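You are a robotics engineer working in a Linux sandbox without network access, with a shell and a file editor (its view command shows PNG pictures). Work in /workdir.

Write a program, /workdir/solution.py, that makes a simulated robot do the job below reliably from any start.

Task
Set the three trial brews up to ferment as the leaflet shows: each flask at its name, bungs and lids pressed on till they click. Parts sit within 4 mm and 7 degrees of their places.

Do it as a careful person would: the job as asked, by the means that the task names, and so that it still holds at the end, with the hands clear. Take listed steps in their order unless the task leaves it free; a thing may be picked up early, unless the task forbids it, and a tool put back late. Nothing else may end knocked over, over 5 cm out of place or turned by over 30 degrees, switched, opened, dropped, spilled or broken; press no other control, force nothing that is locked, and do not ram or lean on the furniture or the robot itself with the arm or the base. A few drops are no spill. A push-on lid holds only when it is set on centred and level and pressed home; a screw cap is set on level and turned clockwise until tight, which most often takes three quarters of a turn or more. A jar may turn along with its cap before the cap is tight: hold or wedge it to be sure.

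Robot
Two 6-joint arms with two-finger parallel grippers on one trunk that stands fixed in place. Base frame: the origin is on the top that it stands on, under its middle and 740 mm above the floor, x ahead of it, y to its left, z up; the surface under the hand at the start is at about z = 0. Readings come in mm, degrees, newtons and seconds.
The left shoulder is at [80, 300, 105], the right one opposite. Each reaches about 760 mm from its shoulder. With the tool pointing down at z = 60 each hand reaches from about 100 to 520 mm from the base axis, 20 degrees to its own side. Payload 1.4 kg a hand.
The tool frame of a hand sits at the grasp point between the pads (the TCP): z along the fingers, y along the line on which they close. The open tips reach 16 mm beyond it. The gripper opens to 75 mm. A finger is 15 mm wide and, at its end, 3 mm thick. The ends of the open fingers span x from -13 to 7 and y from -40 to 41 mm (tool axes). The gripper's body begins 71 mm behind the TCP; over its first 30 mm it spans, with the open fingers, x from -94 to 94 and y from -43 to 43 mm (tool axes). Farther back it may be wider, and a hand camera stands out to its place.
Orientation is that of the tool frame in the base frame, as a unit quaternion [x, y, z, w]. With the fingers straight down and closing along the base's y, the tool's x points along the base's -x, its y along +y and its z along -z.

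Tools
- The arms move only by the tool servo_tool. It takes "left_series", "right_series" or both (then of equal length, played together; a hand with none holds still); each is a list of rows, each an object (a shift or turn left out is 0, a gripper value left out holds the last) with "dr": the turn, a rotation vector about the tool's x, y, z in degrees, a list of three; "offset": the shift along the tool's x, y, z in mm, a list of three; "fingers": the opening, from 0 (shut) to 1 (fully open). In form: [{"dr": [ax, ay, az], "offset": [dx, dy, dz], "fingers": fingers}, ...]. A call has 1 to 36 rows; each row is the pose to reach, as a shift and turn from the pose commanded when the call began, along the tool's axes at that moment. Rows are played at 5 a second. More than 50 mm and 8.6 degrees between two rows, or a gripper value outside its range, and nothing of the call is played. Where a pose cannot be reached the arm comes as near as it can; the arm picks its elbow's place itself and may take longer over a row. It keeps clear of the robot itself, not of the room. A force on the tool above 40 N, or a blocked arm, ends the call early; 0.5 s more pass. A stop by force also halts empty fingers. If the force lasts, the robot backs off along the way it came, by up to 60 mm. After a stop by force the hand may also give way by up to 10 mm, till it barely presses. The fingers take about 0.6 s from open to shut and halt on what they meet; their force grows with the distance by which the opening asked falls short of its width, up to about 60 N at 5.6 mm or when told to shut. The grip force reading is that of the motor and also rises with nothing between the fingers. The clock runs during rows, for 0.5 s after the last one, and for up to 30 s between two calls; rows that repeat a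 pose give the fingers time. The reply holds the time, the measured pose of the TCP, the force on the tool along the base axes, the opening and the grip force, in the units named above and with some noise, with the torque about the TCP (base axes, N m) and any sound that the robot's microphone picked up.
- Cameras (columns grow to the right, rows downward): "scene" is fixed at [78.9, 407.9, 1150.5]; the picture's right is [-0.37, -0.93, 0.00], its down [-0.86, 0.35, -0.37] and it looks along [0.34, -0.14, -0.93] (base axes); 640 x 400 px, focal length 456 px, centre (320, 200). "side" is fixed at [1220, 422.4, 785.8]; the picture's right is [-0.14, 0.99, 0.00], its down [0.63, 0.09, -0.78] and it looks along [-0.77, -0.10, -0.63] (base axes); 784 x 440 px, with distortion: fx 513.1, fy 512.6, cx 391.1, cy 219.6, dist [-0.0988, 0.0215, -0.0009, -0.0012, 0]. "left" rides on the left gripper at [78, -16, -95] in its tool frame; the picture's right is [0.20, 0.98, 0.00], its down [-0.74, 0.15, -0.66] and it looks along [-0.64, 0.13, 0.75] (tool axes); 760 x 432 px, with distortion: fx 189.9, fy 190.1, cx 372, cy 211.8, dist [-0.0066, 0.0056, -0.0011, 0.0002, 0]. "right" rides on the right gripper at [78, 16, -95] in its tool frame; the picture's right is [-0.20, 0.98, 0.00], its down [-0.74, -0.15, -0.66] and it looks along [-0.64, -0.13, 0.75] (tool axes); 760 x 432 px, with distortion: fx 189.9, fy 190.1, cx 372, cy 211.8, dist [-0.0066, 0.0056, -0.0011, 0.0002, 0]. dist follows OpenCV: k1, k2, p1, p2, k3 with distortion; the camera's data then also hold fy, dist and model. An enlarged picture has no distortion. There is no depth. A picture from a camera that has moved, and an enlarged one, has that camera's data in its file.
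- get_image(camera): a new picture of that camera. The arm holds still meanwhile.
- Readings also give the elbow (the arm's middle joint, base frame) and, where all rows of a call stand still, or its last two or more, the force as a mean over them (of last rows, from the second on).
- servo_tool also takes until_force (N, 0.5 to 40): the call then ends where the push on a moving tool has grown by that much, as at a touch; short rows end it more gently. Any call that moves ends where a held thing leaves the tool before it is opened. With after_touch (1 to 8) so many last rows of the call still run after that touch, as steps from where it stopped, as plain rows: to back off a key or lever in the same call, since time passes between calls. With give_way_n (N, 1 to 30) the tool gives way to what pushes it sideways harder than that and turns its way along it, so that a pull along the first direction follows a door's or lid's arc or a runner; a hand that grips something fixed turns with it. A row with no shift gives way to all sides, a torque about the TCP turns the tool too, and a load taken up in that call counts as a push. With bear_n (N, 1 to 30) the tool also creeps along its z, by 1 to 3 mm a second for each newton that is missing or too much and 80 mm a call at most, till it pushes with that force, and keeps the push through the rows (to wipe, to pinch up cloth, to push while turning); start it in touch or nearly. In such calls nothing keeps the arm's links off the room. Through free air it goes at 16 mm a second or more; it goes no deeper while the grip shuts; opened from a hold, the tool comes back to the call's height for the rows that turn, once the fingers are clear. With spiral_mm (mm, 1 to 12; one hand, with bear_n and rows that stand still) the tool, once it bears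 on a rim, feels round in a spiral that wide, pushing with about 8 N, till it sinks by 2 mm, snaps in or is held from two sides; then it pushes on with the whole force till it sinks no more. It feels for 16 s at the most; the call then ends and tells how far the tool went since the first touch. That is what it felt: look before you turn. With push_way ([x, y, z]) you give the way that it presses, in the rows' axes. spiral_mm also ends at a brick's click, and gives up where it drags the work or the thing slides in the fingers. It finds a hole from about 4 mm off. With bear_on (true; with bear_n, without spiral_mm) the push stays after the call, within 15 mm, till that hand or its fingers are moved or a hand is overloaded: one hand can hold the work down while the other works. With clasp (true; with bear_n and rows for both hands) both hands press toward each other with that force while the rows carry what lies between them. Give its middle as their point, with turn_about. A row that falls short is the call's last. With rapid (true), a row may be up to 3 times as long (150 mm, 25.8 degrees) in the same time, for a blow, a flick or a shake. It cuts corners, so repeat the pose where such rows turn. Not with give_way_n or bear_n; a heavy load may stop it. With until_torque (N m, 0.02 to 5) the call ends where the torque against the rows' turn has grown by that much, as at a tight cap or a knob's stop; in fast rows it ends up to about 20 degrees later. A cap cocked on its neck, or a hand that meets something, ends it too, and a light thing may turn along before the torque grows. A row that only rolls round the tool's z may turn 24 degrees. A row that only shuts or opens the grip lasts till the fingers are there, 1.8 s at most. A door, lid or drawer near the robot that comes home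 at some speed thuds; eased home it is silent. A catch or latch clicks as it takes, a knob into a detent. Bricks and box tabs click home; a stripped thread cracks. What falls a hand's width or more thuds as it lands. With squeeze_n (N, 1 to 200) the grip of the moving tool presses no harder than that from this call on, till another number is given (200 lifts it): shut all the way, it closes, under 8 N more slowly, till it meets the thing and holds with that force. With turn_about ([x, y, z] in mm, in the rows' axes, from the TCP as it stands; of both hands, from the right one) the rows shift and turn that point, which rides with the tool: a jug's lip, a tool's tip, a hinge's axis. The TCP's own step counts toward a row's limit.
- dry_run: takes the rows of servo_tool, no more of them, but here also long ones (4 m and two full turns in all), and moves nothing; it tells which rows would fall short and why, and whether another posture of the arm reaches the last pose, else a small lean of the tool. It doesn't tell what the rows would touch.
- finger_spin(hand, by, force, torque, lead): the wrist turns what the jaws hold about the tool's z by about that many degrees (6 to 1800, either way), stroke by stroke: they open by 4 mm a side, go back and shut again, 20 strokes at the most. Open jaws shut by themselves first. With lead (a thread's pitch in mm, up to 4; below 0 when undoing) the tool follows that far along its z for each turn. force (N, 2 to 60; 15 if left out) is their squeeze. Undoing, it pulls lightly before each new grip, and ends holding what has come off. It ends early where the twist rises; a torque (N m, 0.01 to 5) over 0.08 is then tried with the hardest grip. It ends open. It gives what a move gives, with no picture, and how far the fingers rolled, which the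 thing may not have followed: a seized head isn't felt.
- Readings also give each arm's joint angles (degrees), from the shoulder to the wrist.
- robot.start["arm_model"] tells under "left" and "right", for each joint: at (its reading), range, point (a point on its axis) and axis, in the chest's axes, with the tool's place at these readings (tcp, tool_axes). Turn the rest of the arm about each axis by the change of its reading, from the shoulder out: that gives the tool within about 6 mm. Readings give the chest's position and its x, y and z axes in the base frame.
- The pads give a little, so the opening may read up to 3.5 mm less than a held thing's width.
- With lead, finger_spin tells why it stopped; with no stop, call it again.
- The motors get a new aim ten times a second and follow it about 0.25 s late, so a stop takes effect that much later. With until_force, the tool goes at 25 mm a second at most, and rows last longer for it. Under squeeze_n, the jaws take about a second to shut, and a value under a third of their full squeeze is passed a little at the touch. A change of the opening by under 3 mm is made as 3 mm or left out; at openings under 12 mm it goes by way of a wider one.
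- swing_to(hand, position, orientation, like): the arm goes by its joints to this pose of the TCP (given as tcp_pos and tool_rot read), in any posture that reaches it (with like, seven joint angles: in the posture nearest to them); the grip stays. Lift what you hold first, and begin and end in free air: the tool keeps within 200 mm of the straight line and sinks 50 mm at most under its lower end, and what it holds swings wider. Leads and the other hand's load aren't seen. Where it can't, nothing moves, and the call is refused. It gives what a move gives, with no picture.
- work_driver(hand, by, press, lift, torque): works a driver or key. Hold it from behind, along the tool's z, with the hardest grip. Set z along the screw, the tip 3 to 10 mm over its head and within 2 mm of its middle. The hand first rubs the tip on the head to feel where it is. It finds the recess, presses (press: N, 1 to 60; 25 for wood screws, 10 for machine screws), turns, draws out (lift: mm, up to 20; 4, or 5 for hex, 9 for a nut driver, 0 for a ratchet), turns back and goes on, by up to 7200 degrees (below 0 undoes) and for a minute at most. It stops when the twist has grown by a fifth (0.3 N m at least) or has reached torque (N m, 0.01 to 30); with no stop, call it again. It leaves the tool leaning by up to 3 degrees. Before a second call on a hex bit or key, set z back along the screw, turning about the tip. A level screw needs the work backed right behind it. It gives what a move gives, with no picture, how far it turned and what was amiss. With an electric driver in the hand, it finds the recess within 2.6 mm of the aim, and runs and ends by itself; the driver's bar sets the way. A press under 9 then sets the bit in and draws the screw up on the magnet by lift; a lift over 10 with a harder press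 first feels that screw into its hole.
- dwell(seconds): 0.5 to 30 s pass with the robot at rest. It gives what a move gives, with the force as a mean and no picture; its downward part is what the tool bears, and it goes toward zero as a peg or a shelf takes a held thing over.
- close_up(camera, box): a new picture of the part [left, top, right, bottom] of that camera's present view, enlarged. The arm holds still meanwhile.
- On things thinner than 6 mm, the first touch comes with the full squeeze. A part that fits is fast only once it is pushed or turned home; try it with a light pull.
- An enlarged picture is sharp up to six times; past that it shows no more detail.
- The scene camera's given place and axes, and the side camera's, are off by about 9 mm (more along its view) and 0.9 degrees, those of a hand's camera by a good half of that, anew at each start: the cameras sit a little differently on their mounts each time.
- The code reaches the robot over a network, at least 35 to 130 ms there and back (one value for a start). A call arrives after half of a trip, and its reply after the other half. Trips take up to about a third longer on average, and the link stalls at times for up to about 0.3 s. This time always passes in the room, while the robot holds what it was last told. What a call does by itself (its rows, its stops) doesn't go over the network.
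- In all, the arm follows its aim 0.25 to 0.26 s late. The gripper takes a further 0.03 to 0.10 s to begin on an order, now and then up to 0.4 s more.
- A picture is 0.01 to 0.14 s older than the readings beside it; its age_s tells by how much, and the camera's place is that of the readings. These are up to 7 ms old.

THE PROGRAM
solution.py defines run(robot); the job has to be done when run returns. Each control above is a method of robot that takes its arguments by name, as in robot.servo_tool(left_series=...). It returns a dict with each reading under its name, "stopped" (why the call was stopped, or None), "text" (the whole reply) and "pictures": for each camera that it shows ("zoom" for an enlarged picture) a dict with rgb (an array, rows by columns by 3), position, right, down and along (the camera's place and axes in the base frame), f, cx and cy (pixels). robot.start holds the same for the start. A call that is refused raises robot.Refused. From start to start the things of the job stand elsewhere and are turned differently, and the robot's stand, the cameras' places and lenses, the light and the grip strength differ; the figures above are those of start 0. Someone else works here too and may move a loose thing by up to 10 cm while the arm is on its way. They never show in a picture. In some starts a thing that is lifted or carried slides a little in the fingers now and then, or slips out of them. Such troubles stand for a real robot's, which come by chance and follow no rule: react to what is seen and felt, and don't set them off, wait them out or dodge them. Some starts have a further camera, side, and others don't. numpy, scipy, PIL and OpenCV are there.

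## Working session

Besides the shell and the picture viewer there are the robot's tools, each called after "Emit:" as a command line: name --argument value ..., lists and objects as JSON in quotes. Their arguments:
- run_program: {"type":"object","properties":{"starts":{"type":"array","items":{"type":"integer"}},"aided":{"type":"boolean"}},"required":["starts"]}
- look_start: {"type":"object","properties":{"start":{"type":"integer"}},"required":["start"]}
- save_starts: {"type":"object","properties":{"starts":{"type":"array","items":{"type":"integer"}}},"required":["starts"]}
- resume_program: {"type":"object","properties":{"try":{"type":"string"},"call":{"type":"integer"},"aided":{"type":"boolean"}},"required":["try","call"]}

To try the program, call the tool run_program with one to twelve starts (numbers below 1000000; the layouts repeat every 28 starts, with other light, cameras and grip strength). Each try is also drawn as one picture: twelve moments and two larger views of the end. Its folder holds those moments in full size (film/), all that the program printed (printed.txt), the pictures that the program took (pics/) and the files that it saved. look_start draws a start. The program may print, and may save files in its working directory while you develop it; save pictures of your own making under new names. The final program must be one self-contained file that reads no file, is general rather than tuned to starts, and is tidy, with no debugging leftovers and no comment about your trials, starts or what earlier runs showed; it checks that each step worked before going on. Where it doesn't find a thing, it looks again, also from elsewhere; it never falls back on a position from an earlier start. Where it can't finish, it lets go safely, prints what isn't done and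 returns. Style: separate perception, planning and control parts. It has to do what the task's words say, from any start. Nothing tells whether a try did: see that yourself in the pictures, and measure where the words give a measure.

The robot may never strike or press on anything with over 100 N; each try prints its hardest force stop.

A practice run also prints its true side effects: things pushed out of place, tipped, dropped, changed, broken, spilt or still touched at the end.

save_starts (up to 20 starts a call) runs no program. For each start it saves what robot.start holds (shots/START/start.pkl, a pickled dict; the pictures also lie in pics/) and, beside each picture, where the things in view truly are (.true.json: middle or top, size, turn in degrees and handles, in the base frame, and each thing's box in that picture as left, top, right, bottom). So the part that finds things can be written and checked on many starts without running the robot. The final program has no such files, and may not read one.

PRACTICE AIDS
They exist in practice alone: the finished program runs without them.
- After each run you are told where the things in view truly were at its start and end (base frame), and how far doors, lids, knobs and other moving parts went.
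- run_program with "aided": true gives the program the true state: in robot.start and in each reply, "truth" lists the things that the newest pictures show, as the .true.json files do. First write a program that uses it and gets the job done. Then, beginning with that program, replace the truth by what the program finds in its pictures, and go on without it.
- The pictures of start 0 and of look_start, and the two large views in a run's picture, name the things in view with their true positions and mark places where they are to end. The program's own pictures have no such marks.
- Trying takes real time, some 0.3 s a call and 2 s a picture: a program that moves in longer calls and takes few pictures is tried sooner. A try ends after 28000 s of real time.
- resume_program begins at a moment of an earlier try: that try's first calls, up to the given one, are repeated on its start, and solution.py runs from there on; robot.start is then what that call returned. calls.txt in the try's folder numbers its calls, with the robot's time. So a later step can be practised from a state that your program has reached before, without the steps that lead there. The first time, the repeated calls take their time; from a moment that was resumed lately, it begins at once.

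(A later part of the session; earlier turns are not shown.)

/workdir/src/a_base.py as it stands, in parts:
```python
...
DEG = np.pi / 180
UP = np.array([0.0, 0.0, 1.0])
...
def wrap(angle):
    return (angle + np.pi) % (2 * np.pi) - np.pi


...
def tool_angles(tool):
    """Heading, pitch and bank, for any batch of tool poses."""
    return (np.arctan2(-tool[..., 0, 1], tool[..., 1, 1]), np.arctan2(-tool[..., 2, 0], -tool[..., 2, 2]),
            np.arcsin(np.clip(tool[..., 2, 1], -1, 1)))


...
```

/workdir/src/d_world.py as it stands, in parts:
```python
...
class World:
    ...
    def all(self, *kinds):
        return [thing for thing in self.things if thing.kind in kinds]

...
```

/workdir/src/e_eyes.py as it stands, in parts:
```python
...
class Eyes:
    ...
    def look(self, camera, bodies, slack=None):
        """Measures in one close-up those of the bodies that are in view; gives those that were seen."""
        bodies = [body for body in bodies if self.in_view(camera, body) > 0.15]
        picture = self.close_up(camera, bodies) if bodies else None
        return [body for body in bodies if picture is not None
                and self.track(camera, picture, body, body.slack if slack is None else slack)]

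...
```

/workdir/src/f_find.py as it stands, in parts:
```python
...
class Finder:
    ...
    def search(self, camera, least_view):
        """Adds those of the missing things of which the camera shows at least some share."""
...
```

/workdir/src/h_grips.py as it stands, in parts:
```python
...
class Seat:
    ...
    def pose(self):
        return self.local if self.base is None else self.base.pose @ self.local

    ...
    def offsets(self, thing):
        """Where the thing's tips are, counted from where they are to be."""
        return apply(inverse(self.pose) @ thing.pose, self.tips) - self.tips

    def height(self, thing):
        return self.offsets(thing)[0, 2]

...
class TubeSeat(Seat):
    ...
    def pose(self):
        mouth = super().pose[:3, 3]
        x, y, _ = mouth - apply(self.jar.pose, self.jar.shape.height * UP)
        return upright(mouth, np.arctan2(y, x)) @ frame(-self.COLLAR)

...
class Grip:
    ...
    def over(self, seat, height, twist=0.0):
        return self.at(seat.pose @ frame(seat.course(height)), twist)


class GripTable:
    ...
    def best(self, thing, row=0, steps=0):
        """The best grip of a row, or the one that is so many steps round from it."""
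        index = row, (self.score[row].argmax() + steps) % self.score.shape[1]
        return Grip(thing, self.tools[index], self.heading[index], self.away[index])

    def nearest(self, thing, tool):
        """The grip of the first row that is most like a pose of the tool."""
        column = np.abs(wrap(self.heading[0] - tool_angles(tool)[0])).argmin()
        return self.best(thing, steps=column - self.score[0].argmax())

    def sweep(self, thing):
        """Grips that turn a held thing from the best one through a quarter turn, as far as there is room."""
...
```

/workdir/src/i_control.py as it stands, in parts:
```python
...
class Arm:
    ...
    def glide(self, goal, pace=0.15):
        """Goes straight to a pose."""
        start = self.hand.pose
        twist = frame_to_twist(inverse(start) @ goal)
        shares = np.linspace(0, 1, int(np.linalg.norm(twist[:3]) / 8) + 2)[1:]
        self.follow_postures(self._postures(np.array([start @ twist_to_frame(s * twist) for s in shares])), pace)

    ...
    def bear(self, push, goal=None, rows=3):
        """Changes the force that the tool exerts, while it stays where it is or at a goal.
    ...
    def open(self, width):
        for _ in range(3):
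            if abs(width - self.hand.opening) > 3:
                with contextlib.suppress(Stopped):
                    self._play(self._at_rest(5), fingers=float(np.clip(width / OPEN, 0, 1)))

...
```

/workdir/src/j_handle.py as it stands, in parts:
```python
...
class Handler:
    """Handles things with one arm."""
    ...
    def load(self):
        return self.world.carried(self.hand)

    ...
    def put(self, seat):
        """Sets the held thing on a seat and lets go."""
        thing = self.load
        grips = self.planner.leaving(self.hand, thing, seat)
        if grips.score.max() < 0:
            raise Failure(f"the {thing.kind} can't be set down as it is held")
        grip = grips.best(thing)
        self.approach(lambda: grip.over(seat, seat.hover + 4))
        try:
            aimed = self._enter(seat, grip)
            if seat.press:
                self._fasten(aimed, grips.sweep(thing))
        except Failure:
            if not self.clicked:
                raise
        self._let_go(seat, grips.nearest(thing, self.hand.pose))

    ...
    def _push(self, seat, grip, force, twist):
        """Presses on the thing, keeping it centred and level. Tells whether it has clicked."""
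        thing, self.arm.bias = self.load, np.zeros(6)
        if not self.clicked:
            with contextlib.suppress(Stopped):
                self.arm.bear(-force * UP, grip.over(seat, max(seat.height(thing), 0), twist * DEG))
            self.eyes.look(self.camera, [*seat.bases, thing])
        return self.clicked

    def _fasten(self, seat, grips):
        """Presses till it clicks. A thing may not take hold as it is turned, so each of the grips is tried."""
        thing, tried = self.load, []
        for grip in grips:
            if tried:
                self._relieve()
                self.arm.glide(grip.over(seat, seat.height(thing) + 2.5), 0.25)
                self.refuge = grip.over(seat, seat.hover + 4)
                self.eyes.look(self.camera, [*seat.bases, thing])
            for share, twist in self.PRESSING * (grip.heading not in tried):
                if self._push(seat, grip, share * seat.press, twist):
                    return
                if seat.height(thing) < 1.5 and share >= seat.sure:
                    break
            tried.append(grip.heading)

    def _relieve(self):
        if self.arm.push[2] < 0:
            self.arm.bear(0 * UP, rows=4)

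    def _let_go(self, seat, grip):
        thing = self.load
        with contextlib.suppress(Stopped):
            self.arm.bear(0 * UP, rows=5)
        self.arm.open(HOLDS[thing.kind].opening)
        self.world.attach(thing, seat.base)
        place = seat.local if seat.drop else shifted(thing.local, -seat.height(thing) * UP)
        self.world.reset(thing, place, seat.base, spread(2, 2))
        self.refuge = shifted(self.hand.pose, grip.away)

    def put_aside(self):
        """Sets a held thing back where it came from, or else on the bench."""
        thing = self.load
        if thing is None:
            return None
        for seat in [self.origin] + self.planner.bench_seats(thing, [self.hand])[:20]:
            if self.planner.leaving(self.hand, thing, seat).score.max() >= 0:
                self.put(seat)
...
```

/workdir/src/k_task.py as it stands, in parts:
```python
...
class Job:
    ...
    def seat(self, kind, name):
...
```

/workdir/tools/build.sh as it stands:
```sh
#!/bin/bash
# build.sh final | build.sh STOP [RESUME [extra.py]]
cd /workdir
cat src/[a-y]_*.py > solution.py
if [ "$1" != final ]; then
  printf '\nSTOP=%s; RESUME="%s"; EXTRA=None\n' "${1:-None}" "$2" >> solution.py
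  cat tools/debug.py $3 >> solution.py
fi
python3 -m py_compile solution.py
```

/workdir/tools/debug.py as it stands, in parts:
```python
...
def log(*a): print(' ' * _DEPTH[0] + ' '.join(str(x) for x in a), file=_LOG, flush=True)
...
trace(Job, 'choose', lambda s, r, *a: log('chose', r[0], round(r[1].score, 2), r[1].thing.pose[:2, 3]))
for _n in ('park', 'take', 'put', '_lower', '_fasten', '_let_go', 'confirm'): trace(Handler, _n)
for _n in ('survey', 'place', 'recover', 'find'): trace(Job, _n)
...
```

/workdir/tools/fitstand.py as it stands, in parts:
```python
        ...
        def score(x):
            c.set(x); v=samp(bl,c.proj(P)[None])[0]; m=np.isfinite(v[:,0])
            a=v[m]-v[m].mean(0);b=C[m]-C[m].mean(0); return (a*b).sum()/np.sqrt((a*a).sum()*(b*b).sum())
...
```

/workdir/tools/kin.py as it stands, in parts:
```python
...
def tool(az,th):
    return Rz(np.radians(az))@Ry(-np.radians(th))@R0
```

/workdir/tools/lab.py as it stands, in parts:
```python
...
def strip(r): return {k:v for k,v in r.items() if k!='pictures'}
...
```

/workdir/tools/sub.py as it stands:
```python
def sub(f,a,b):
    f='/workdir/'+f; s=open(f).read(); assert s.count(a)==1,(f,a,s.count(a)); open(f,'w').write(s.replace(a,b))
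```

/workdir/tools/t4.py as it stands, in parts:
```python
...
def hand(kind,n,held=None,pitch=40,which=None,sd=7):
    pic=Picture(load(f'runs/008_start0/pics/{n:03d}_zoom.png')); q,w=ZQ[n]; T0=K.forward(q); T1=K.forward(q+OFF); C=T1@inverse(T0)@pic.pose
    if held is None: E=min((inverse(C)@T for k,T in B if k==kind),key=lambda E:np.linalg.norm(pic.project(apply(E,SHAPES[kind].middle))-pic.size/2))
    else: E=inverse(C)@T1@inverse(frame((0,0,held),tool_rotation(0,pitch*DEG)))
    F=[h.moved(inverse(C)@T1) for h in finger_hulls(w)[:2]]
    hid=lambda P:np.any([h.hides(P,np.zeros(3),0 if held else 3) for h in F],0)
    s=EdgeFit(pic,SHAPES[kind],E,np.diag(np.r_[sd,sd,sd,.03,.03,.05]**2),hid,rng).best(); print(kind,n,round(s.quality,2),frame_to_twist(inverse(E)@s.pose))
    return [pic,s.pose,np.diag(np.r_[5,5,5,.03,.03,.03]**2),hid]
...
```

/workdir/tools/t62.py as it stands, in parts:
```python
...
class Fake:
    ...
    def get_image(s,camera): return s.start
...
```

```bash
cd /workdir; python3 - <<'E'
exec(open('tools/sub.py').read())
sub('src/j_handle.py','''        thing, self.arm.bias = self.load, np.zeros(6)
        if not self.clicked:
            with contextlib.suppress(Stopped):
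                self.arm.bear(-force * UP, grip.over(seat, max(seat.height(thing), 0), twist * DEG))
            self.eyes.look(self.camera, [*seat.bases, thing])
        return self.clicked
''','''        thing, self.arm.bias = self.load, np.zeros(6)
        with contextlib.suppress(Stopped):
            self.arm.bear(-force * UP, grip.over(seat, max(seat.height(thing), 0), twist * DEG))
        self.eyes.look(self.camera, [*seat.bases, thing])
        return self.clicked
''')
sub('src/j_handle.py','''            if seat.press:
                self._fasten(aimed, grips.sweep(thing))
        except Failure:
''','''            if seat.press:
                self._fasten(aimed, grips.sweep(thing))
                self._bed_down(seat, grips.nearest(thing, self.hand.pose))
        except Failure:
''')
sub('src/j_handle.py','''        thing, tried = self.load, []
        for grip in grips:
            if tried:
''','''        thing, tried = self.load, []
        for grip in grips:
            if self.clicked:
                return
            if tried:
''')
sub('src/j_handle.py','''            for share, twist in self.PRESSING * (grip.heading not in tried):
                if self._push(seat, grip, share * seat.press, twist):
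                    return
                if seat.height(thing) < 1.5 and share >= seat.sure:
                    break
            tried.append(grip.heading)
''','''            for share, twist in self.PRESSING * (grip.heading not in tried):
                if self.clicked or self._push(seat, grip, share * seat.press, twist):
                    return
                if seat.height(thing) < 1.5 and share >= seat.sure:
                    break
            tried.append(grip.heading)

    def _bed_down(self, seat, grip):
        """A thing may click before it is quite down and level."""
        for share in (0.4, 0.6, 0.7):
            if self.arm.push[2] > -5 or seat.height(self.load) > 0.9:
                self._push(seat, grip, share * seat.press, 0)
''')
E
tools/build.sh 7 /workdir/runs/050_start12/ck_388.pkl; ls runs/050_start12/ck_388.pkl
```

```text
runs/050_start12/ck_388.pkl
```

Emit:
resume_program --try "runs/050_start12" --call 388 --aided true

```text
start 12: the program ran to its end; ended at 536 s after 55 calls; force stops 0; side effects: none; picture: runs/055_start12/film.png
truly, at the start (base frame, mm): flask stand middle [428.0, 236.0, 12.0], turned -136.0 degrees; cider flask middle [642.0, 435.0, 78.0], turned -135.0 degrees; plum wine flask middle [763.0, 335.0, 78.0], turned -118.0 degrees; ginger beer flask middle [758.0, 487.0, 78.0], turned -97.0 degrees; catch jar middle [559.0, 199.0, 58.0], turned -173.0 degrees; airlock cup middle [347.0, -10.0, 52.0], turned -103.0 degrees; airlock float middle [182.0, 109.0, 15.0], turned -130.0 degrees; airlock cup middle [331.0, -78.0, 52.0], turned -103.0 degrees; airlock float middle [85.0, 99.0, 15.0], turned -123.0 degrees; blow-off tube middle [360.0, -162.0, 88.0], turned 167.0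 degrees; bored bung middle [230.0, 13.0, 14.0], turned -161.0 degrees; bored bung middle [179.0, -35.0, 14.0], turned -142.0 degrees; bored bung middle [131.0, -120.0, 14.0], turned -137.0 degrees; airlock lid middle [105.0, -15.0, 6.0], turned -105.0 degrees; airlock lid middle [25.0, -111.0, 6.0], turned -118.0 degrees; airlock holder middle [330.0, -83.0, 35.0], turned -103.0 degrees
truly, at the end (base frame, mm): flask stand middle [428.0, 236.0, 12.0], turned -136.0 degrees; cider flask middle [533.0, 332.0, 86.0], turned -148.0 degrees; plum wine flask middle [459.0, 258.0, 86.0], turned 158.0 degrees; ginger beer flask middle [384.0, 188.0, 86.0], turned -83.0 degrees; catch jar middle [319.0, 123.0, 66.0], turned 163.0 degrees; airlock cup middle [347.0, -10.0, 52.0], turned -103.0 degrees; airlock float middle [182.0, 109.0, 15.0], turned -130.0 degrees; airlock cup middle [331.0, -78.0, 52.0], turned -103.0 degrees; airlock float middle [85.0, 99.0, 15.0], turned -123.0 degrees; blow-off tube middle [360.0, -162.0, 88.0], turned 167.0 degrees; bored bung middle [531.0, 333.0, 161.0], turned -132.0 degrees; bored bung middle [459.0, 259.0, 161.0], turned -112.0 degrees; bored bung middle [385.0, 188.0, 161.0], turned -83.0 degrees; airlock lid middle [105.0, -15.0, 6.0], turned -105.0 degrees; airlock lid middle [25.0, -111.0, 6.0], turned -118.0 degrees; leaflet middle [653.0, -62.0, 133.0], turned -132.0 degrees
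CI 3,-2,0 b4,-4,0/t1 PL 2,0,0 b2,-1,0 GI 0,-2,0 b-1,-1,0 WA 2,0,0 TUBE 217,233,-54/t1
own ci 1.2,-1.3 pl 1.4,-0.9 gi -1.2,-1.4 wa 1.4,-0.1
placed 7 calls 443 sim 536 real 511 wait 119 []
```

```bash
cd /workdir; cut -c1-130 runs/055_start12/log.txt | grep -v round | tail -24; grep -h "true \[" runs/050_start*/log.txt | grep -o "(' bung', [^)]*)" | awk '{print $NF}' | sort | uniq -c
```

```text
   [421] bear 0.0 [521.  330.7 182.9] F [0.2, -0.5, 0.9]
   [422] glide miss [ 0.5 -0.6 -1.4] z 184.0
   [423] left cider 53/54, bung 84/83 off [-1.1  0.1  1.8] tilt [ 0.4 -0.1] w 34.2
   [425] bear -11.2 [521.  329.2 183.2] F [-0.1, -0.4, 10.6]
   [426] left cider 54/54, bung 81/81 off [-1.5  0.   0.7] tilt [ 0.6 -0. ] w 34.2
   [427] bear 0.0 [521.3 326.6 183. ] F [-2.6, -0.2, -1.7]
   [428] glide miss [ 0.7  0.4 -2.8] z 182.7
   [429] left cider 58/58, bung 81/81 off [-0.5  1.   0.5] tilt [0.2 0.2] w 34.2
   !! 430 ['heard: snap']
   [430] glide miss [-0.4  2.8 -2.5] z 183.6
   [431] left cider 56/56, bung 90/90 off [-2.4  1.8  1.4] tilt [ 1.  -0.3] w 34.2
  [433] bear -11.2 [520.3 334.5 183.6] F [0.1, -1.2, 10.5]
  [434] left cider 57/57, bung 91/91 off [-2.3  1.2  1.1] tilt [ 0.9 -0.2] w 34.2
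  [435] bear -16.8 [519.1 333.5 183. ] F [1.3, -1.3, 18.9]
  [436] left cider 58/58, bung 91/91 off [-2.4  0.5  1.1] tilt [ 0.8 -0.2] w 34.2
  [437] bear -19.6 [519.8 334.3 182.9] F [-0.3, -0.8, 19.6]
  [438] left cider 57/57, bung 91/91 off [-2.2  0.4  0.9] tilt [ 0.7 -0.1] w 34.2
  [438 t529] _let_go L on cider h-20/p35
   [439] bear 0.0 [521.2 335.2 184.1] F [4.3, 0.9, 3.6]
  true [('flask', [533, 332, 86], -148, 0), (' bung', [531, 333, 161], -132, 1)]
 [440 t533] confirm L bung on cider
  [441] glide miss [-0.6  0.6 -3.3] z 217.5
  [442] left cider 59/58, bung 91/90 at [  1.5  -1.8 140. ] tilt 1.2
== checkpoint 442 placed 7 real 510 wait 118
     25 0)
      2 1)
      2 2)
      1 3)
      3 4)
```

```bash
cd /workdir; cat > tools/t65.py <<'E'
import re,sys,glob
for f in sorted(sum([glob.glob(f'/workdir/runs/{r}_start*/log.txt') for r in sys.argv[1:]],[])):
    L=open(f).read().split('\n')
    for i,l in enumerate(L):
        if 'heard: snap' in l:
            nxt=L[i+1].strip()[:40]; 
            j=next((k for k in range(i,min(i+30,len(L))) if 'confirm' in L[k]),None)
            if j is None or 'bung' not in L[j]: continue
            tr=re.findall(r"\('(?:flask| bung)', \[(\d+), (\d+), (\d+)\], (-?\d+), (\d+)\)",L[j-1])
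            fin=next((L[k].split(' at ')[-1] for k in range(j,j+5) if ' at ' in L[k]),'')
            off=next((L[k].split('off')[-1][:22] for k in range(i,j) if ' off ' in L[k]),'')
            if len(tr)==2:
                a,b=[[int(v) for v in t] for t in sorted(tr,key=lambda t:int(t[2]))]
                print(f.split('/')[-2],nxt.ljust(42),'seen',off,'| true',(b[0]-a[0],b[1]-a[1],b[2]-a[2]-75),'yaw',(b[3]-a[3]+45)%90-45,'tilt',b[4],'|',fin)
E
python3 tools/t65.py 045 050
```

```text
050_start12 [323] bear -30.8 [375.1 188.4 181.1] F [   seen  [-0.7 -0.2  0.7] tilt | true (0, 0, 0) yaw 0 tilt 1 | [  0.5  -0.3 139.7] tilt 0.5
050_start12 [383] bear -19.6 [449.2 260.4 183.3] F [   seen  [ 0.3 -0.2  0.9] tilt | true (0, 1, 0) yaw 0 tilt 0 | [ -0.9   0.4 138.9] tilt 0.6
050_start12 [434] glide miss [-0.3  3.3 -1.8] z 184.   seen  [-2.4  1.9  1.9] tilt | true (-2, 1, 1) yaw 15 tilt 3 | [  1.1  -1.5 140.3] tilt 2.6
050_start14 [317] bear -19.6 [384.1 213.2 183.4] F [   seen  [ 0.5 -0.2 -0.1] tilt | true (0, 0, 0) yaw 0 tilt 0 | [ -0.8  -0.4 138.5] tilt 0.3
050_start14 [358] glide miss [ 1.4 -0.3 -2.3] z 182.   seen  [0.1 0.  0.8] tilt [  | true (0, 0, 1) yaw 0 tilt 0 | [ -0.6  -0.3 139.4] tilt 0.3
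050_start14 [401] glide miss [ 1.7 -0.6 -2.7] z 182.   seen  [ 0.2 -0.1  0.6] tilt | true (0, 0, 0) yaw 0 tilt 0 | [ -0.6  -0.2 139.3] tilt 0.3
050_start3 [290] glide miss [-0.5 -0.1 -2.3] z 183.   seen  [-0.  -0.1  0.4] tilt | true (0, 0, 0) yaw 0 tilt 0 | [ -0.5   0.3 139. ] tilt 0.2
050_start3 [341] bear -28.0 [431.1 330.8 182.5] F [   seen  [ 0.4 -0.   0. ] tilt | true (0, 0, 0) yaw 0 tilt 0 | [ -0.3   0.2 138.9] tilt 0.3
050_start3 [394] glide miss [-1.   2.4 -1.6] z 182.   seen  [-1.9  2.1  1.3] tilt | true (-1, 1, 0) yaw 16 tilt 2 | [  1.2  -2.1 140.1] tilt 1.7
050_start5 [274] glide miss [ 1.2 -0.9 -1.8] z 184.   seen  [ 0.  -0.4  1.6] tilt | true (0, 0, 1) yaw 0 tilt 1 | [  0.1   0.1 140.4] tilt 0.4
050_start5 [314] glide miss [ 1.5 -0.4 -2.2] z 182.   seen  [-0.  -0.4  0.6] tilt | true (0, 0, 0) yaw 0 tilt 0 | [ -0.7   0.3 139.2] tilt 0.1
050_start5 [360] glide miss [ 1.9 -0.2 -2.2] z 182.   seen  [ 0.2 -0.1  0.5] tilt | true (0, -1, 0) yaw 0 tilt 0 | [ -0.3   0.3 139.4] tilt 0.3
```

```bash
cd /workdir; cat > tools/t65.py <<'E'
import re,sys,glob
for f in sorted(sum([glob.glob(f'/workdir/runs/{r}_start*/log.txt') for r in sys.argv[1:]],[])):
    L=open(f).read().split('\n')
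    for i,l in enumerate(L):
        if 'heard: snap' in l:
            nxt=L[i+1].strip()[:32]; 
            j=next((k for k in range(i,min(i+30,len(L))) if 'true [' in L[k]),None)
            p=next((k for k in range(i,max(i-150,0),-1) if '_lower' in L[k]),None)
            if j is None or p is None or not re.search('on (cider|plum|ginger)',L[p]): continue
            tr=re.findall(r"\('(?:flask| bung)', \[(\d+), (\d+), (\d+)\], (-?\d+), (\d+)\)",L[j])
            pre=next((L[k].split('off')[-1][:17] for k in range(i,p,-1) if ' off ' in L[k]),'')
            h0=re.search(r'h(-?\d+)/',L[p]); h1=[re.search(r'h(-?\d+)/',x) for x in L[i:j] if '_let_go' in x]
            n=sum('glide' in x for x in L[p:i+2])
            if len(tr)==2:
                a,b=[[int(v) for v in t] for t in sorted(tr,key=lambda t:int(t[2]))]
                print(f.split('/')[-2].ljust(12),nxt.ljust(33),'glides',n,h0 and h0[1],h1 and h1[0] and h1[0][1],'before',pre,'| true',(b[0]-a[0],b[1]-a[1],b[2]-a[2]-75),'yaw',(b[3]-a[3]+45)%90-45,'tilt',b[4])
E
python3 tools/t65.py '0[234]?' 050 055
```

```text
050_start12  [323] bear -30.8 [375.1 188.4 18  glides 1 -19 -19 before  [-0.  -0.   5.4] | true (0, 0, 0) yaw 0 tilt 1
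050_start12  [383] bear -19.6 [449.2 260.4 18  glides 4 -2 -24 before  [ 0.7 -0.2  1.6] | true (0, 1, 0) yaw 0 tilt 0
050_start12  [434] glide miss [-0.3  3.3 -1.8  glides 4 4 -18 before  [-0.3  0.4  0.4] | true (-2, 1, 1) yaw 15 tilt 3
050_start14  [317] bear -19.6 [384.1 213.2 18  glides 4 -19 -41 before  [ 0.6 -0.2  2.1] | true (0, 0, 0) yaw 0 tilt 0
050_start14  [358] glide miss [ 1.4 -0.3 -2.3  glides 2 -3 20 before  [-0.4  0.5  0. ] | true (0, 0, 1) yaw 0 tilt 0
050_start14  [401] glide miss [ 1.7 -0.6 -2.7  glides 2 5 28 before  [-0.9  0.5  0.2] | true (0, 0, 0) yaw 0 tilt 0
050_start3   [290] glide miss [-0.5 -0.1 -2.3  glides 2 -4 18 before  [-0.  -0.3  0.2] | true (0, 0, 0) yaw 0 tilt 0
050_start3   [341] bear -28.0 [431.1 330.8 18  glides 2 2 9 before  [-0.  -0.5  6.5] | true (0, 0, 0) yaw 0 tilt 0
050_start3   [394] glide miss [-1.   2.4 -1.6  glides 4 14 -8 before  [-0.9  0.4  0.3] | true (-1, 1, 0) yaw 16 tilt 2
050_start5   [274] glide miss [ 1.2 -0.9 -1.8  glides 2 -25 -2 before  [-1.7 -0.3  0.2] | true (0, 0, 1) yaw 0 tilt 1
050_start5   [314] glide miss [ 1.5 -0.4 -2.2  glides 2 -10 12 before  [-1.1  0.2  0.3] | true (0, 0, 0) yaw 0 tilt 0
050_start5   [360] glide miss [ 1.9 -0.2 -2.2  glides 3 5 28 before  [-0.5  0.1  0.1] | true (0, -1, 0) yaw 0 tilt 0
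055_start12  [430] glide miss [-0.4  2.8 -2.5  glides 4 2 -20 before  [-0.5  1.   0.5] | true (-2, 1, 0) yaw 16 tilt 1
```

```bash
cd /workdir; cut -c1-120 runs/050_start12/log.txt | grep -v round | awk '/\[36[4-9]|\[37[0-9]|\[38[0-5]/' ; echo; cut -c1-120 runs/050_start14/log.txt | grep -v round | awk '/\[29[8-9]|\[30[0-9]|\[31[0-9]/'; echo;  cut -c1-120 runs/050_start3/log.txt | grep -v round | awk '/\[32[5-9]|\[33[0-9]|\[34[0-2]/'
```

```text
   [166] bear -2.0 [380.  185.6 151.1] F [2.4, -0.3, 0.9]
   [168] bear 0.0 [379.6 185.7 151. ] F [3.5, -2.6, -1.8]
  true [('flask', [385, 188, 86], -89, 0)]
   [306] bear -8.4 [375.  189.2 193.6] F [0.9, -0.8, 6.1]
   [308] bear -11.2 [374.4 188.  193.2] F [-0.7, 1.2, 10.8]
   [310] bear -12.6 [374.4 188.8 190.4] F [-0.8, -0.7, 9.6]
   [312] bear -11.2 [375.1 188.  189.5] F [1.7, 0.2, 8.5]
   [315] bear -19.6 [373.7 188.5 189. ] F [2.1, 1.4, 19.5]
   [317] bear -26.6 [375.1 188.1 186.9] F [0.6, 0.7, 23.0]
   [319] bear -28.0 [375.6 188.2 187.3] F [1.3, 1.8, 25.6]
   [321] bear -29.4 [376.4 189.6 185.7] F [1.2, -1.6, 25.9]
   [323] bear -30.8 [375.1 188.4 181.1] F [2.4, 1.8, 28.5]
   [325] bear 0.0 [374.8 188.9 181.4] F [-1.3, 0.2, 0.3]
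  true [('flask', [385, 188, 86], -83, 0), (' bung', [385, 188, 161], -83, 1)]
   [364] bear -8.4 [448.7 257.8 182.6] F [2.8, -0.5, 5.1]
   [365] left plum 58/58, bung 90/90 off [-1.2 -0.6  0.7] tilt [1.7 0.4] w 36.7
  [365 t430] _fasten L on plum 
   [366] bear -11.2 [447.8 258.  181.9] F [-0.9, -0.3, 9.4]
   [367] left plum 59/59, bung 88/89 off [-0.7 -0.5  0.2] tilt [0.1 0.5] w 36.7
   [368] bear 0.0 [447.4 259.2 181.8] F [1.2, -0.4, 0.5]
   [369] glide miss [-0.3  1.2 -0.4] z 183.8
   [370] left plum 57/57, bung 82/83 off [-0.6  2.4  2. ] tilt [ 0.4 -0.3] w 36.7
   [372] bear -11.2 [449.8 258.3 183.5] F [1.6, -1.3, 10.9]
   [373] left plum 58/58, bung 85/85 off [0.9 1.6 1.4] tilt [ 0.1 -0. ] w 36.7
   [374] bear 0.0 [449.4 259.4 182.6] F [0.6, -0.9, 0.3]
   [375] glide miss [ 0.9  1.6 -2. ] z 183.1
   [376] left plum 59/58, bung 89/89 off [0.2 1.4 1.7] tilt [0.  0.3] w 36.7
   [377] glide miss [ 1.4 -0.2 -3.1] z 183.3
   [378] left plum 58/58, bung 93/93 off [0.1 0.1 1.7] tilt [-0.   0.6] w 36.7
   [380] bear -11.2 [449.8 260.1 182.8] F [0.1, -1.0, 9.9]
   [381] left plum 58/58, bung 93/93 off [ 0.7 -0.2  1.6] tilt [-0.2  0.8] w 36.7
   [383] bear -19.6 [449.2 260.4 183.3] F [0.3, -0.5, 18.9]
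   [384] left plum 56/56, bung 94/93 off [ 0.3 -0.2  0.9] tilt [-0.1  0.7] w 36.7
  [384 t457] _let_go L on plum h-24/p30
   [385] bear 0.0 [449.3 260.3 181. ] F [-1.3, 0.0, -1.4]

   [298] bear -8.4 [377.7 213.4 183.7] F [0.4, -0.1, 1.6]
   [299] left ginger 56/57, bung 86/86 off [-4.8 -0.   2.7] tilt [ 2.3 -0.2] w 34.3
  [299 t333] _fasten L on ginger 
   [300] bear -11.2 [383.4 211.9 181.7] F [2.9, 1.1, 9.1]
   [301] left ginger 55/55, bung 87/87 off [-0.1 -0.3  0.1] tilt [ 0.3 -0. ] w 34.3
   [302] bear 0.0 [383.2 212.7 182.1] F [1.3, 0.6, 1.8]
   [303] glide miss [ 0.2 -1.2 -1.8] z 182.7
   [304] left ginger 64/63, bung 77/77 off [-0.7  0.3  1.7] tilt [-0.  -0.6] w 34.3
   [306] bear -11.2 [381.4 211.1 181.4] F [0.1, -0.2, 8.4]
   [307] left ginger 62/62, bung 69/67 off [-0.8  0.2  0.2] tilt [ 0.1 -0.6] w 34.3
   [308] bear 0.0 [381.8 211.1 182. ] F [-0.3, 1.3, 1.0]
   [309] glide miss [ 0.6 -1.9 -1.4] z 183.1
   [310] left ginger 56/56, bung 88/88 off [-0.4 -1.2  2. ] tilt [ 0.2 -0.1] w 34.3
   [311] glide miss [ 1.8 -2.2 -2.9] z 183.7
   [312] left ginger 59/59, bung 87/87 off [ 0.5 -0.3  2.1] tilt [ 0.4 -0.2] w 34.3
   [314] bear -11.2 [383.3 212.1 183.2] F [-0.4, -1.1, 6.9]
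   [315] left ginger 61/61, bung 87/87 off [ 0.6 -0.2  2.1] tilt [ 0.1 -0.2] w 34.3
   [317] bear -19.6 [384.1 213.2 183.4] F [-0.3, 0.0, 16.7]
   [318] left ginger 56/56, bung 84/83 off [ 0.5 -0.2 -0.1] tilt [ 0.3 -0.2] w 34.3
  [318 t358] _let_go L on ginger h-41/p35
   [319] bear 0.0 [384.5 214.5 181.4] F [-0.3, 1.1, 0.0]

   [325] glide miss [-0.  -0.1 -1.7] z 199.2
   [326] left plum 61/61, bung 76/76 off [-0.9  0.1 16.3] tilt [ 0.1 -0.1] w 35.1
   [327] glide miss [-0.5 -0.4  0.9] z 195.3
   [328] left plum 60/60, bung 71/71 off [-1.3  0.3 12.6] tilt [-0.2 -0.1] w 34.8
   [330] bear -8.4 [429.  330.7 194.4] F [-3.4, 0.0, 5.7]
   [331] left plum 60/60, bung 75/75 off [-1.2  0.3 11.4] tilt [ 0.1 -0.1] w 35.1
   [332] bear -11.2 [429.4 330.3 192.2] F [-1.1, 0.5, 8.0]
   [333] left plum 56/58, bung 75/75 off [-0.8 -0.5  9.3] tilt [0.3 0.3] w 35.1
  [333 t384] _fasten L on plum 
   [334] bear -11.2 [429.7 330.1 191.7] F [1.8, -0.8, 12.1]
   [335] left plum 58/59, bung 75/74 off [-0.6 -0.7  8.6] tilt [0.3 0.4] w 34.8
   [337] bear -19.6 [428.6 329.9 189.1] F [0.4, 0.0, 19.9]
   [338] left plum 57/59, bung 72/73 off [-0.6 -0.6  7. ] tilt [0.6 0.5] w 34.8
   [339] bear -26.6 [430.2 329.6 188.4] F [-0.5, -0.6, 23.5]
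   [340] left plum 57/57, bung 75/75 off [-0.  -0.5  6.5] tilt [0.2 0.4] w 34.8
   [341] bear -28.0 [431.1 330.8 182.5] F [-0.4, 1.6, 25.3]
   [342] left plum 53/55, bung 84/84 off [ 0.4 -0.   0. ] tilt [0.8 0.1] w 34.0
  [342 t392] _let_go L on plum h9/p35
```

```bash
cd /workdir; cat > tools/x61.py <<'E'
def show(self, seat, tag):
    T = SPY.get_image(camera='scene')['truth']; p = self.load.pose[:2, 3]
    print(tag, [(t['name'][-5:], [int(v) for v in t['centre']], int(t['yaw']), t['tilt']) for t in T if np.linalg.norm(np.array(t['centre'][:2]) - p) < 45], seat.offsets(self.load)[0], self.arm.link.clicks)
def bed(self, seat, grip):
    show(self, seat, 'start')
    for force, twist in ((20, 0), (25, -6), (25, -12), (28, -18), (28, -24), (30, -12), (30, 0), (30, 10)):
        self._push(seat, grip, force, twist); show(self, seat, (force, twist))
    self._relieve()
    for up in (3, 5, 7):
        self.arm.bear(up * UP); self.eyes.look(self.camera, [*seat.bases, self.load]); show(self, seat, ('pull', up))
    raise SystemExit
Handler._bed_down = bed; Job.leave = lambda s: None
E
tools/build.sh 7 /workdir/runs/050_start12/ck_388.pkl tools/x61.py
```

```text
(no output)
```

Emit:
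resume_program --try "runs/050_start12" --call 388 --aided true

```text
start 12: the program ran to its end; ended at 568 s after 96 calls; force stops 0; side effects: tb bung is still touched; picture: runs/056_start12/film.png
truly, at the start (base frame, mm): flask stand middle [428.0, 236.0, 12.0], turned -136.0 degrees; cider flask middle [642.0, 435.0, 78.0], turned -135.0 degrees; plum wine flask middle [763.0, 335.0, 78.0], turned -118.0 degrees; ginger beer flask middle [758.0, 487.0, 78.0], turned -97.0 degrees; catch jar middle [559.0, 199.0, 58.0], turned -173.0 degrees; airlock cup middle [347.0, -10.0, 52.0], turned -103.0 degrees; airlock float middle [182.0, 109.0, 15.0], turned -130.0 degrees; airlock cup middle [331.0, -78.0, 52.0], turned -103.0 degrees; airlock float middle [85.0, 99.0, 15.0], turned -123.0 degrees; blow-off tube middle [360.0, -162.0, 88.0], turned 167.0 degrees; bored bung middle [230.0, 13.0, 14.0], turned -161.0 degrees; bored bung middle [179.0, -35.0, 14.0], turned -142.0 degrees; bored bung middle [131.0, -120.0, 14.0], turned -137.0 degrees; airlock lid middle [105.0, -15.0, 6.0], turned -105.0 degrees; airlock lid middle [25.0, -111.0, 6.0], turned -118.0 degrees; airlock holder middle [330.0, -83.0, 35.0], turned -103.0 degrees
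truly, at the end (base frame, mm): flask stand middle [428.0, 236.0, 12.0], turned -136.0 degrees; cider flask middle [534.0, 332.0, 86.0], turned -127.0 degrees; plum wine flask middle [459.0, 258.0, 86.0], turned 158.0 degrees; ginger beer flask middle [384.0, 188.0, 86.0], turned -83.0 degrees; catch jar middle [319.0, 123.0, 66.0], turned 163.0 degrees; airlock cup middle [347.0, -10.0, 52.0], turned -103.0 degrees; airlock float middle [182.0, 109.0, 15.0], turned -130.0 degrees; airlock cup middle [331.0, -78.0, 52.0], turned -103.0 degrees; airlock float middle [85.0, 99.0, 15.0], turned -123.0 degrees; blow-off tube middle [360.0, -162.0, 88.0], turned 167.0 degrees; bored bung middle [534.0, 332.0, 161.0], turned -127.0 degrees; bored bung middle [459.0, 258.0, 161.0], turned -112.0 degrees; bored bung middle [384.0, 188.0, 161.0], turned -83.0 degrees; airlock lid middle [105.0, -15.0, 6.0], turned -105.0 degrees; airlock lid middle [25.0, -111.0, 6.0], turned -118.0 degrees; leaflet middle [653.0, -62.0, 133.0], turned -132.0 degrees
start [('flask', [533, 332, 86], -146, 0), (' bung', [532, 333, 162], -131, 3)] [ 0.8 -0.9  0.9] 3
(20, 0) [('flask', [533, 332, 86], -146, 0), (' bung', [532, 333, 162], -131, 3)] [ 1.  -1.2  1.3] 3
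(25, -6) [('flask', [533, 332, 86], -147, 0), (' bung', [532, 333, 162], -135, 3)] [ 1.2 -0.3  0.8] 3
(25, -12) [('flask', [534, 333, 86], -143, 0), (' bung', [534, 332, 161], -143, 1)] [ 0.2 -0.3  0.6] 3
(28, -18) [('flask', [534, 333, 85], -145, 0), (' bung', [534, 333, 161], -145, 1)] [0.2 0.4 0.1] 3
(28, -24) [('flask', [534, 333, 85], -150, 0), (' bung', [534, 333, 161], -150, 0)] [ 0.2  0.3 -0.1] 3
(30, -12) [('flask', [534, 333, 85], -148, 0), (' bung', [534, 333, 161], -147, 0)] [-0.4  0.7 -0.6] 3
(30, 0) [('flask', [534, 332, 85], -138, 0), (' bung', [534, 332, 161], -138, 0)] [-0.4  0.8 -0.8] 3
(30, 10) [('flask', [533, 332, 85], -128, 0), (' bung', [533, 332, 161], -127, 0)] [0.2 0.2 0.6] 3
('pull', 3) [('flask', [533, 332, 86], -127, 0), (' bung', [533, 332, 161], -127, 0)] [0.3 0.  0.7] 3
('pull', 5) [('flask', [533, 332, 86], -127, 0), (' bung', [533, 332, 161], -127, 0)] [ 0.2 -0.   0.6] 3
('pull', 7) [('flask', [534, 332, 86], -127, 0), (' bung', [534, 332, 161], -127, 0)] [ 0.2 -0.   0.6] 3
CI 2,-1,0 b2,-1,0 PL 2,0,0 b2,0,0 GI 0,-2,0 b0,-2,0 WA 2,0,0 TUBE 217,233,-54/t1
placed 0 calls 484 sim 567 real 241 wait 230 []
```

```bash
cd /workdir; for f in runs/0{4?,50}_start*/log.txt; do awk '/put . on cup/{p=1} p&&/snap|_fasten|true \[/{print FILENAME": "$0} /true \[/{p=0}' $f | sed "s/('stand'[^)]*), //; s/('flask'[^)]*), //" | grep -v "float', [^)]*), ('k cup', [^)]*), (' bung', [^)]*)\]$" | cut -c1-230; done | grep -E "lid|snap" | tail -30
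```

```text
runs/041_start0/log.txt:    !! 647 ['heard: snap']
runs/041_start0/log.txt:   true [('k cup', [473, 231, 195], -44), ('float', [471, 230, 203], -97), (' bung', [473, 231, 161], -69), ('k lid', [473, 231, 235], -69)]
runs/044_start0/log.txt:    !! 728 ['heard: snap']
runs/044_start0/log.txt:   true [('k cup', [553, 299, 195], -29), ('float', [553, 299, 203], -21), (' bung', [553, 299, 161], -89), ('k lid', [553, 299, 235], -29)]
runs/045_start8/log.txt:    !! 672 ['heard: snap']
runs/045_start8/log.txt:   true [('k cup', [458, 266, 195], -34), ('float', [458, 266, 203], -149), (' bung', [458, 266, 161], -74), ('k lid', [458, 266, 235], -92)]
runs/045_start8/log.txt:   true [('k cup', [454, 267, 225], -36), ('float', [453, 267, 233], -151), (' bung', [458, 266, 161], -74), ('k lid', [455, 267, 265], -94)]
runs/045_start8/log.txt:   true [('k cup', [455, 267, 223], -36), ('float', [455, 267, 231], -151), (' bung', [458, 266, 161], -74), ('k lid', [456, 267, 263], -94)]
runs/045_start8/log.txt:   true [('k cup', [457, 266, 225], -36), ('float', [457, 266, 233], -151), (' bung', [458, 266, 161], -74), ('k lid', [458, 266, 265], -94)]
runs/045_start8/log.txt:  true [('k cup', [457, 267, 237], -34), ('float', [457, 267, 245], -149), (' bung', [458, 266, 161], -74), ('k lid', [458, 267, 277], -92)]
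runs/045_start8/log.txt:  true [('k cup', [457, 267, 236], -34), ('float', [457, 266, 244], -149), (' bung', [458, 266, 161], -74), ('k lid', [458, 267, 276], -92)]
runs/045_start8/log.txt:  true [('k cup', [457, 266, 240], -34), ('float', [457, 266, 248], -149), (' bung', [458, 266, 161], -74), ('k lid', [458, 266, 280], -92)]
runs/045_start8/log.txt:  true [('k cup', [457, 266, 239], -34), ('float', [457, 266, 247], -149), (' bung', [458, 266, 161], -74), ('k lid', [458, 267, 279], -92)]
runs/045_start8/log.txt:  true [('k cup', [457, 266, 239], -34), ('float', [457, 266, 247], -149), (' bung', [458, 266, 161], -74), ('k lid', [458, 267, 279], -92)]
runs/045_start8/log.txt:  true [('k cup', [456, 267, 236], -34), ('float', [456, 267, 244], -149), (' bung', [458, 266, 161], -74), ('k lid', [457, 267, 276], -92)]
runs/045_start8/log.txt:  true [('k cup', [458, 266, 241], -34), ('float', [458, 266, 249], -149), (' bung', [458, 266, 161], -74), ('k lid', [459, 267, 281], -92)]
runs/045_start8/log.txt:  true [('k cup', [456, 267, 233], -34), ('float', [456, 267, 241], -149), (' bung', [458, 266, 161], -74), ('k lid', [457, 267, 273], -92)]
runs/050_start12/log.txt:    !! 661 ['heard: snap']
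runs/050_start12/log.txt:   true [('k cup', [459, 259, 195], -52, 0), ('float', [457, 259, 203], -41, 0), (' bung', [459, 258, 161], -112, 0), ('k lid', [459, 259, 235], 58, 0)]
runs/050_start12/log.txt:    !! 723 ['heard: snap']
runs/050_start12/log.txt:   true [('k cup', [534, 330, 196], -41, 4), ('float', [534, 327, 204], 4, 4), (' bung', [532, 333, 162], -128, 4), ('k lid', [535, 327, 236], 55, 4)]
runs/050_start14/log.txt:    !! 656 ['heard: snap']
runs/050_start14/log.txt:   true [('k cup', [462, 290, 195], -9, 0), ('float', [459, 288, 203], -106, 1), (' bung', [462, 290, 161], -48, 0), ('k lid', [462, 290, 235], -136, 0)]
runs/050_start14/log.txt:    !! 702 ['heard: snap']
runs/050_start14/log.txt:   true [('k cup', [537, 364, 195], -82, 0), ('float', [534, 364, 203], -45, 4), (' bung', [537, 364, 161], -54, 0), ('k lid', [537, 364, 235], 59, 0)]
runs/050_start5/log.txt:    !! 607 ['heard: snap']
runs/050_start5/log.txt:   true [('k cup', [424, 233, 195], -44, 0), ('float', [424, 233, 203], 14, 0), (' bung', [425, 233, 161], -56, 0), ('k lid', [424, 233, 235], 27, 0)]
runs/050_start5/log.txt:    !! 651 ['heard: snap']
runs/050_start5/log.txt:   true [('float', [490, 316, 203], -142, 6), ('k cup', [491, 313, 195], -52, 0), (' bung', [491, 314, 161], -85, 0), ('k lid', [491, 313, 235], 76, 0)]
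```

```bash
cd /workdir; python3 - <<'E'
import re
exec(open('tools/sub.py').read())
s=open('src/j_handle.py').read()
a=s.index('    def _fasten(self, seat, grips):'); b=s.index('    def _relieve(self):')
s=s[:a]+'''    def _fasten(self, seat, grips):
        """Presses till it clicks. A thing may not take hold as it is turned, so each of the grips is tried.

        Gives the way that it was turned last: 1, -1, or 0 if not at all.
        """
        thing, tried, way = self.load, [], 0
        for grip in grips:
            if tried and not self.clicked:
                way = int(np.sign(wrap(grip.heading - tried[-1])))
                self._swivel(seat, grip, 2.5)
            for share, twist in self.PRESSING * (grip.heading not in tried):
                if self.clicked or self._push(seat, grip, share * seat.press, twist):
                    return way
                if seat.height(thing) < 1.5 and share >= seat.sure:
                    break
            tried.append(grip.heading)
        return way

    def _swivel(self, seat, grip, lift):
        """Turns to another grip without pressing."""
        self._relieve()
        self.arm.glide(grip.over(seat, seat.height(self.load) + lift), 0.25)
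        self.refuge = grip.over(seat, seat.hover + 4)
        self.eyes.look(self.camera, [*seat.bases, self.load])

    def _wring(self, seat, grips, way):
        """A bung may click with one side only. Turned on under a load that keeps its flask still, it comes home."""
        pair = grips.span(self.load, self.hand.pose)
        for count, sense in enumerate((way or 1) * np.array([1, -1, -1, 1])):
            if (count or not way) and np.linalg.norm(seat.offsets(self.load)[0, :2]) < 1.1:
                return
            start, end = pair[::sense]
            self._swivel(seat, start, 0)
            for twist in np.linspace(0, np.degrees(wrap(end.heading - start.heading)), 4):
                self._push(seat, start, 0.9 * seat.press, twist)

'''+s[b:]
open('src/j_handle.py','w').write(s)
sub('src/j_handle.py','''            if seat.press:
                self._fasten(aimed, grips.sweep(thing))
                self._bed_down(seat, grips.nearest(thing, self.hand.pose))
''','''            way = self._fasten(aimed, grips.sweep(thing)) if seat.press else 0
            if thing.kind == "bung" and self.clicked:
                self._wring(seat, grips, way)
''')
sub('src/h_grips.py','''    def nearest(self, thing, tool):
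        """The grip of the first row that is most like a pose of the tool."""
        column = np.abs(wrap(self.heading[0] - tool_angles(tool)[0])).argmin()
        return self.best(thing, steps=column - self.score[0].argmax())
''','''    def _steps_to(self, tool):
        return np.abs(wrap(self.heading[0] - tool_angles(tool)[0])).argmin() - self.score[0].argmax()

    def nearest(self, thing, tool):
        """The grip of the first row that is most like a pose of the tool."""
        return self.best(thing, steps=self._steps_to(tool))

    def span(self, thing, tool):
        """Two grips three steps apart, with free ones between them, round a pose of the tool."""
        steps = self._steps_to(tool)
        scores = np.roll(self.score[0], 3 - steps - self.score[0].argmax())
        first = steps - 3 + np.argmax([scores[k:k + 4].min() for k in range(4)])
        return [self.best(thing, steps=first), self.best(thing, steps=first + 3)]
''')
sub('tools/debug.py',"'_lower', '_fasten',","'_lower', '_fasten', '_wring',")
E
tools/build.sh 7 /workdir/runs/050_start12/ck_388.pkl
```

```text
(no output)
```

Emit:
resume_program --try "runs/050_start12" --call 388 --aided true

```text
start 12: the program ran to its end; ended at 548 s after 65 calls; force stops 0; side effects: none; picture: runs/057_start12/film.png
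truly, at the start (base frame, mm): flask stand middle [428.0, 236.0, 12.0], turned -136.0 degrees; cider flask middle [642.0, 435.0, 78.0], turned -135.0 degrees; plum wine flask middle [763.0, 335.0, 78.0], turned -118.0 degrees; ginger beer flask middle [758.0, 487.0, 78.0], turned -97.0 degrees; catch jar middle [559.0, 199.0, 58.0], turned -173.0 degrees; airlock cup middle [347.0, -10.0, 52.0], turned -103.0 degrees; airlock float middle [182.0, 109.0, 15.0], turned -130.0 degrees; airlock cup middle [331.0, -78.0, 52.0], turned -103.0 degrees; airlock float middle [85.0, 99.0, 15.0], turned -123.0 degrees; blow-off tube middle [360.0, -162.0, 88.0], turned 167.0 degrees; bored bung middle [230.0, 13.0, 14.0], turned -161.0 degrees; bored bung middle [179.0, -35.0, 14.0], turned -142.0 degrees; bored bung middle [131.0, -120.0, 14.0], turned -137.0 degrees; airlock lid middle [105.0, -15.0, 6.0], turned -105.0 degrees; airlock lid middle [25.0, -111.0, 6.0], turned -118.0 degrees; airlock holder middle [330.0, -83.0, 35.0], turned -103.0 degrees
truly, at the end (base frame, mm): flask stand middle [428.0, 236.0, 12.0], turned -136.0 degrees; cider flask middle [536.0, 335.0, 86.0], turned -130.0 degrees; plum wine flask middle [459.0, 258.0, 86.0], turned 158.0 degrees; ginger beer flask middle [384.0, 188.0, 86.0], turned -83.0 degrees; catch jar middle [319.0, 123.0, 66.0], turned 163.0 degrees; airlock cup middle [347.0, -10.0, 52.0], turned -103.0 degrees; airlock float middle [182.0, 109.0, 15.0], turned -130.0 degrees; airlock cup middle [331.0, -78.0, 52.0], turned -103.0 degrees; airlock float middle [85.0, 99.0, 15.0], turned -123.0 degrees; blow-off tube middle [360.0, -162.0, 88.0], turned 167.0 degrees; bored bung middle [536.0, 335.0, 161.0], turned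 -130.0 degrees; bored bung middle [459.0, 259.0, 161.0], turned -112.0 degrees; bored bung middle [384.0, 188.0, 161.0], turned -83.0 degrees; airlock lid middle [105.0, -15.0, 6.0], turned -105.0 degrees; airlock lid middle [25.0, -111.0, 6.0], turned -118.0 degrees; leaflet middle [653.0, -62.0, 133.0], turned -132.0 degrees
CI -1,-2,0 b-1,-2,0 PL 2,0,0 b2,-1,0 GI 0,-2,0 b0,-2,0 WA 2,0,0 TUBE 217,233,-54/t1
own ci 1.0,-1.3 pl 1.4,-0.9 gi -1.2,-1.4 wa 1.4,-0.1
placed 7 calls 453 sim 548 real 168 wait 162 []
```

```bash
cd /workdir; cut -c1-120 runs/057_start12/log.txt | grep -v round | tail -24; sed -n 1,40p runs/050_start5/log.txt >/dev/null; for r in 050_start5 050_start14; do cut -c1-200 runs/$r/log.txt | grep -v round | awk '/place float:ci/,/checkpoint/' | grep -A12 "_lower" | sed "s/('stand'[^)]*), //; s/('flask'[^)]*), //"; done
```

```text
   [431] bear 0.0 [524.2 328.7 183.3] F [-0.3, -0.8, 0.0]
   [432] glide miss [ 0.6  0.4 -2.4] z 183.4
   [433] left cider 57/57, bung 79/78 off [-0.5  0.7  0.6] tilt [0.2 0.2] w 34.0
   !! 434 ['heard: snap']
   [434] glide miss [-0.4  2.6 -2.8] z 183.8
   [435] left cider 58/58, bung 88/88 off [-2.2  1.8  1.3] tilt [ 0.8 -0.4] w 34.0
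  [435 t526] _wring L on cider  -1
   [436] glide miss [ 0.6  1.2 -0.6] z 184.1
   [437] left cider 54/56, bung 85/85 off [-1.4  1.6  0.2] tilt [ 0.4 -0.7] w 34.0
   [441] bear -25.2 [526.1 330.9 180.4] F [2.0, 0.0, 24.1]
   [442] left cider 59/59, bung 81/82 off [-0.3  0.7  0.2] tilt [ 0.3 -0.6] w 34.0
   [443] bear -25.2 [524.7 332.4 182.7] F [-3.4, -2.0, 22.1]
   [444] left cider 58/58, bung 80/80 off [-0.8  0.6  0.5] tilt [ 0.5 -0.3] w 34.0
   [445] bear -25.2 [523.2 333.9 183. ] F [-4.1, -2.5, 21.9]
   [446] left cider 59/58, bung 86/86 off [-1.5  0.5  0.8] tilt [ 0.6 -0.1] w 34.0
   [447] bear -25.2 [525.6 333.4 182.6] F [-1.8, -0.7, 23.9]
   [448] left cider 57/57, bung 87/86 off [0.3 0.3 0.3] tilt [0.5 0.1] w 34.0
  [448 t541] _let_go L on cider h-19/p35
   [449] bear 0.0 [527.  333.1 182.8] F [1.7, -1.0, 1.7]
  true [('flask', [536, 335, 86], -130, 0), (' bung', [536, 335, 161], -130, 0)]
 [450 t545] confirm L bung on cider
  [451] glide miss [ 1.1  1.5 -0.4] z 220.1
  [452] left cider 58/58, bung 87/88 at [ -0.8   0.5 138.7] tilt 0.3
== checkpoint 452 placed 7 real 168 wait 161
  [519 t598] _lower L on bench h23/p-0
   [520] glide miss [-0.7 -0.9  0.6] z 40.1
   [521] left float 69/69 off [-1.3  0.6  7.8] tilt [ 0.3 -0. ] w 20.0
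   [522] glide miss [ 0.1 -1.2 -0.1] z 32.6
   [523] left float 62/63 off [-0.7 -0.5 -0.1] tilt [ 0.1 -0. ] w 20.0
   [524] bear -2.0 [414.9 449.3  32.3] F [0.9, -0.3, 2.0]
   [525] left float 61/61 off [-0.5 -0.2  0.1] tilt [ 0.  -0.1] w 20.0
  [525 t603] _let_go L on bench h23/p-0
   [526] bear 0.0 [414.2 450.2  32.5] F [-0.5, -0.6, 1.6]
  true [('float', [419, 440, 15], -120, 0)]
 [527 t606] confirm L float on bench
  [528] glide miss [-0.9 -0.7 -4.3] z 74.2
  [529] left float 93/93 at [414.3 449.1   0.2] tilt 0.1
--
  [559 t642] _lower L on cup h5/p40
   [560] glide miss [ 0.6 -0.5 -1.4] z 265.7
   [561] left cup 80/80, float 80/80 off [ 0.1 -1.  45.7] tilt [ 0.5 -0.5] w 20.2
   [562] glide miss [-0.1 -0.3 -2.2] z 255.3
   [563] left cup 83/83, float NO -/- off [-0.7 -0.4 35.2] tilt [ 0.9 -0.5] w 20.2
  [563 t647] _let_go L on cup h5/p40
   [564] bear 0.0 [482.2 322.1 254.4] F [-0.6, -0.5, -1.2]
  true [('float', [489, 315, 203], -142, 8), ('k cup', [491, 314, 195], -52, 0), (' bung', [491, 314, 161], -85, 0)]
 [565 t650] confirm L float on cup
  [566] glide miss [-0.3 -0.6 -1.3] z 288.6
 [566 t653] park L 1.22
 [568] scene cup 78/79 at [-0.1  0.6  5.9] tilt 0.4
 float seen True
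  [568 t684] _lower L on cup h10/p46
   [569] glide miss [-1.   0.9  0.8] z 270.2
   [570] left cup 76/76, float 69/71 off [-1.3  0.5 49. ] tilt [-0.2 -0.1] w 20.3
   [571] glide miss [-0.9  0.5 -0.3] z 259.2
   [572] left cup 80/80, float 72/70 off [-1.3 -0.4 37.4] tilt [-0.   0.2] w 20.3
  [572 t689] _let_go L on cup h10/p46
   [573] bear 0.0 [536.  360.3 259.2] F [3.6, 1.1, 2.7]
  true [('k cup', [538, 364, 195], -82, 0), ('float', [537, 365, 203], -45, 0), (' bung', [537, 364, 161], -54, 0)]
 [574 t693] confirm L float on cup
  [575] glide miss [ 0.4 -2.4 -1.8] z 289.4
 [575 t696] park L 1.22
 [577] scene cup 73/73 at [ 0.5 -0.1  6.4] tilt 0.2
 float seen True
```

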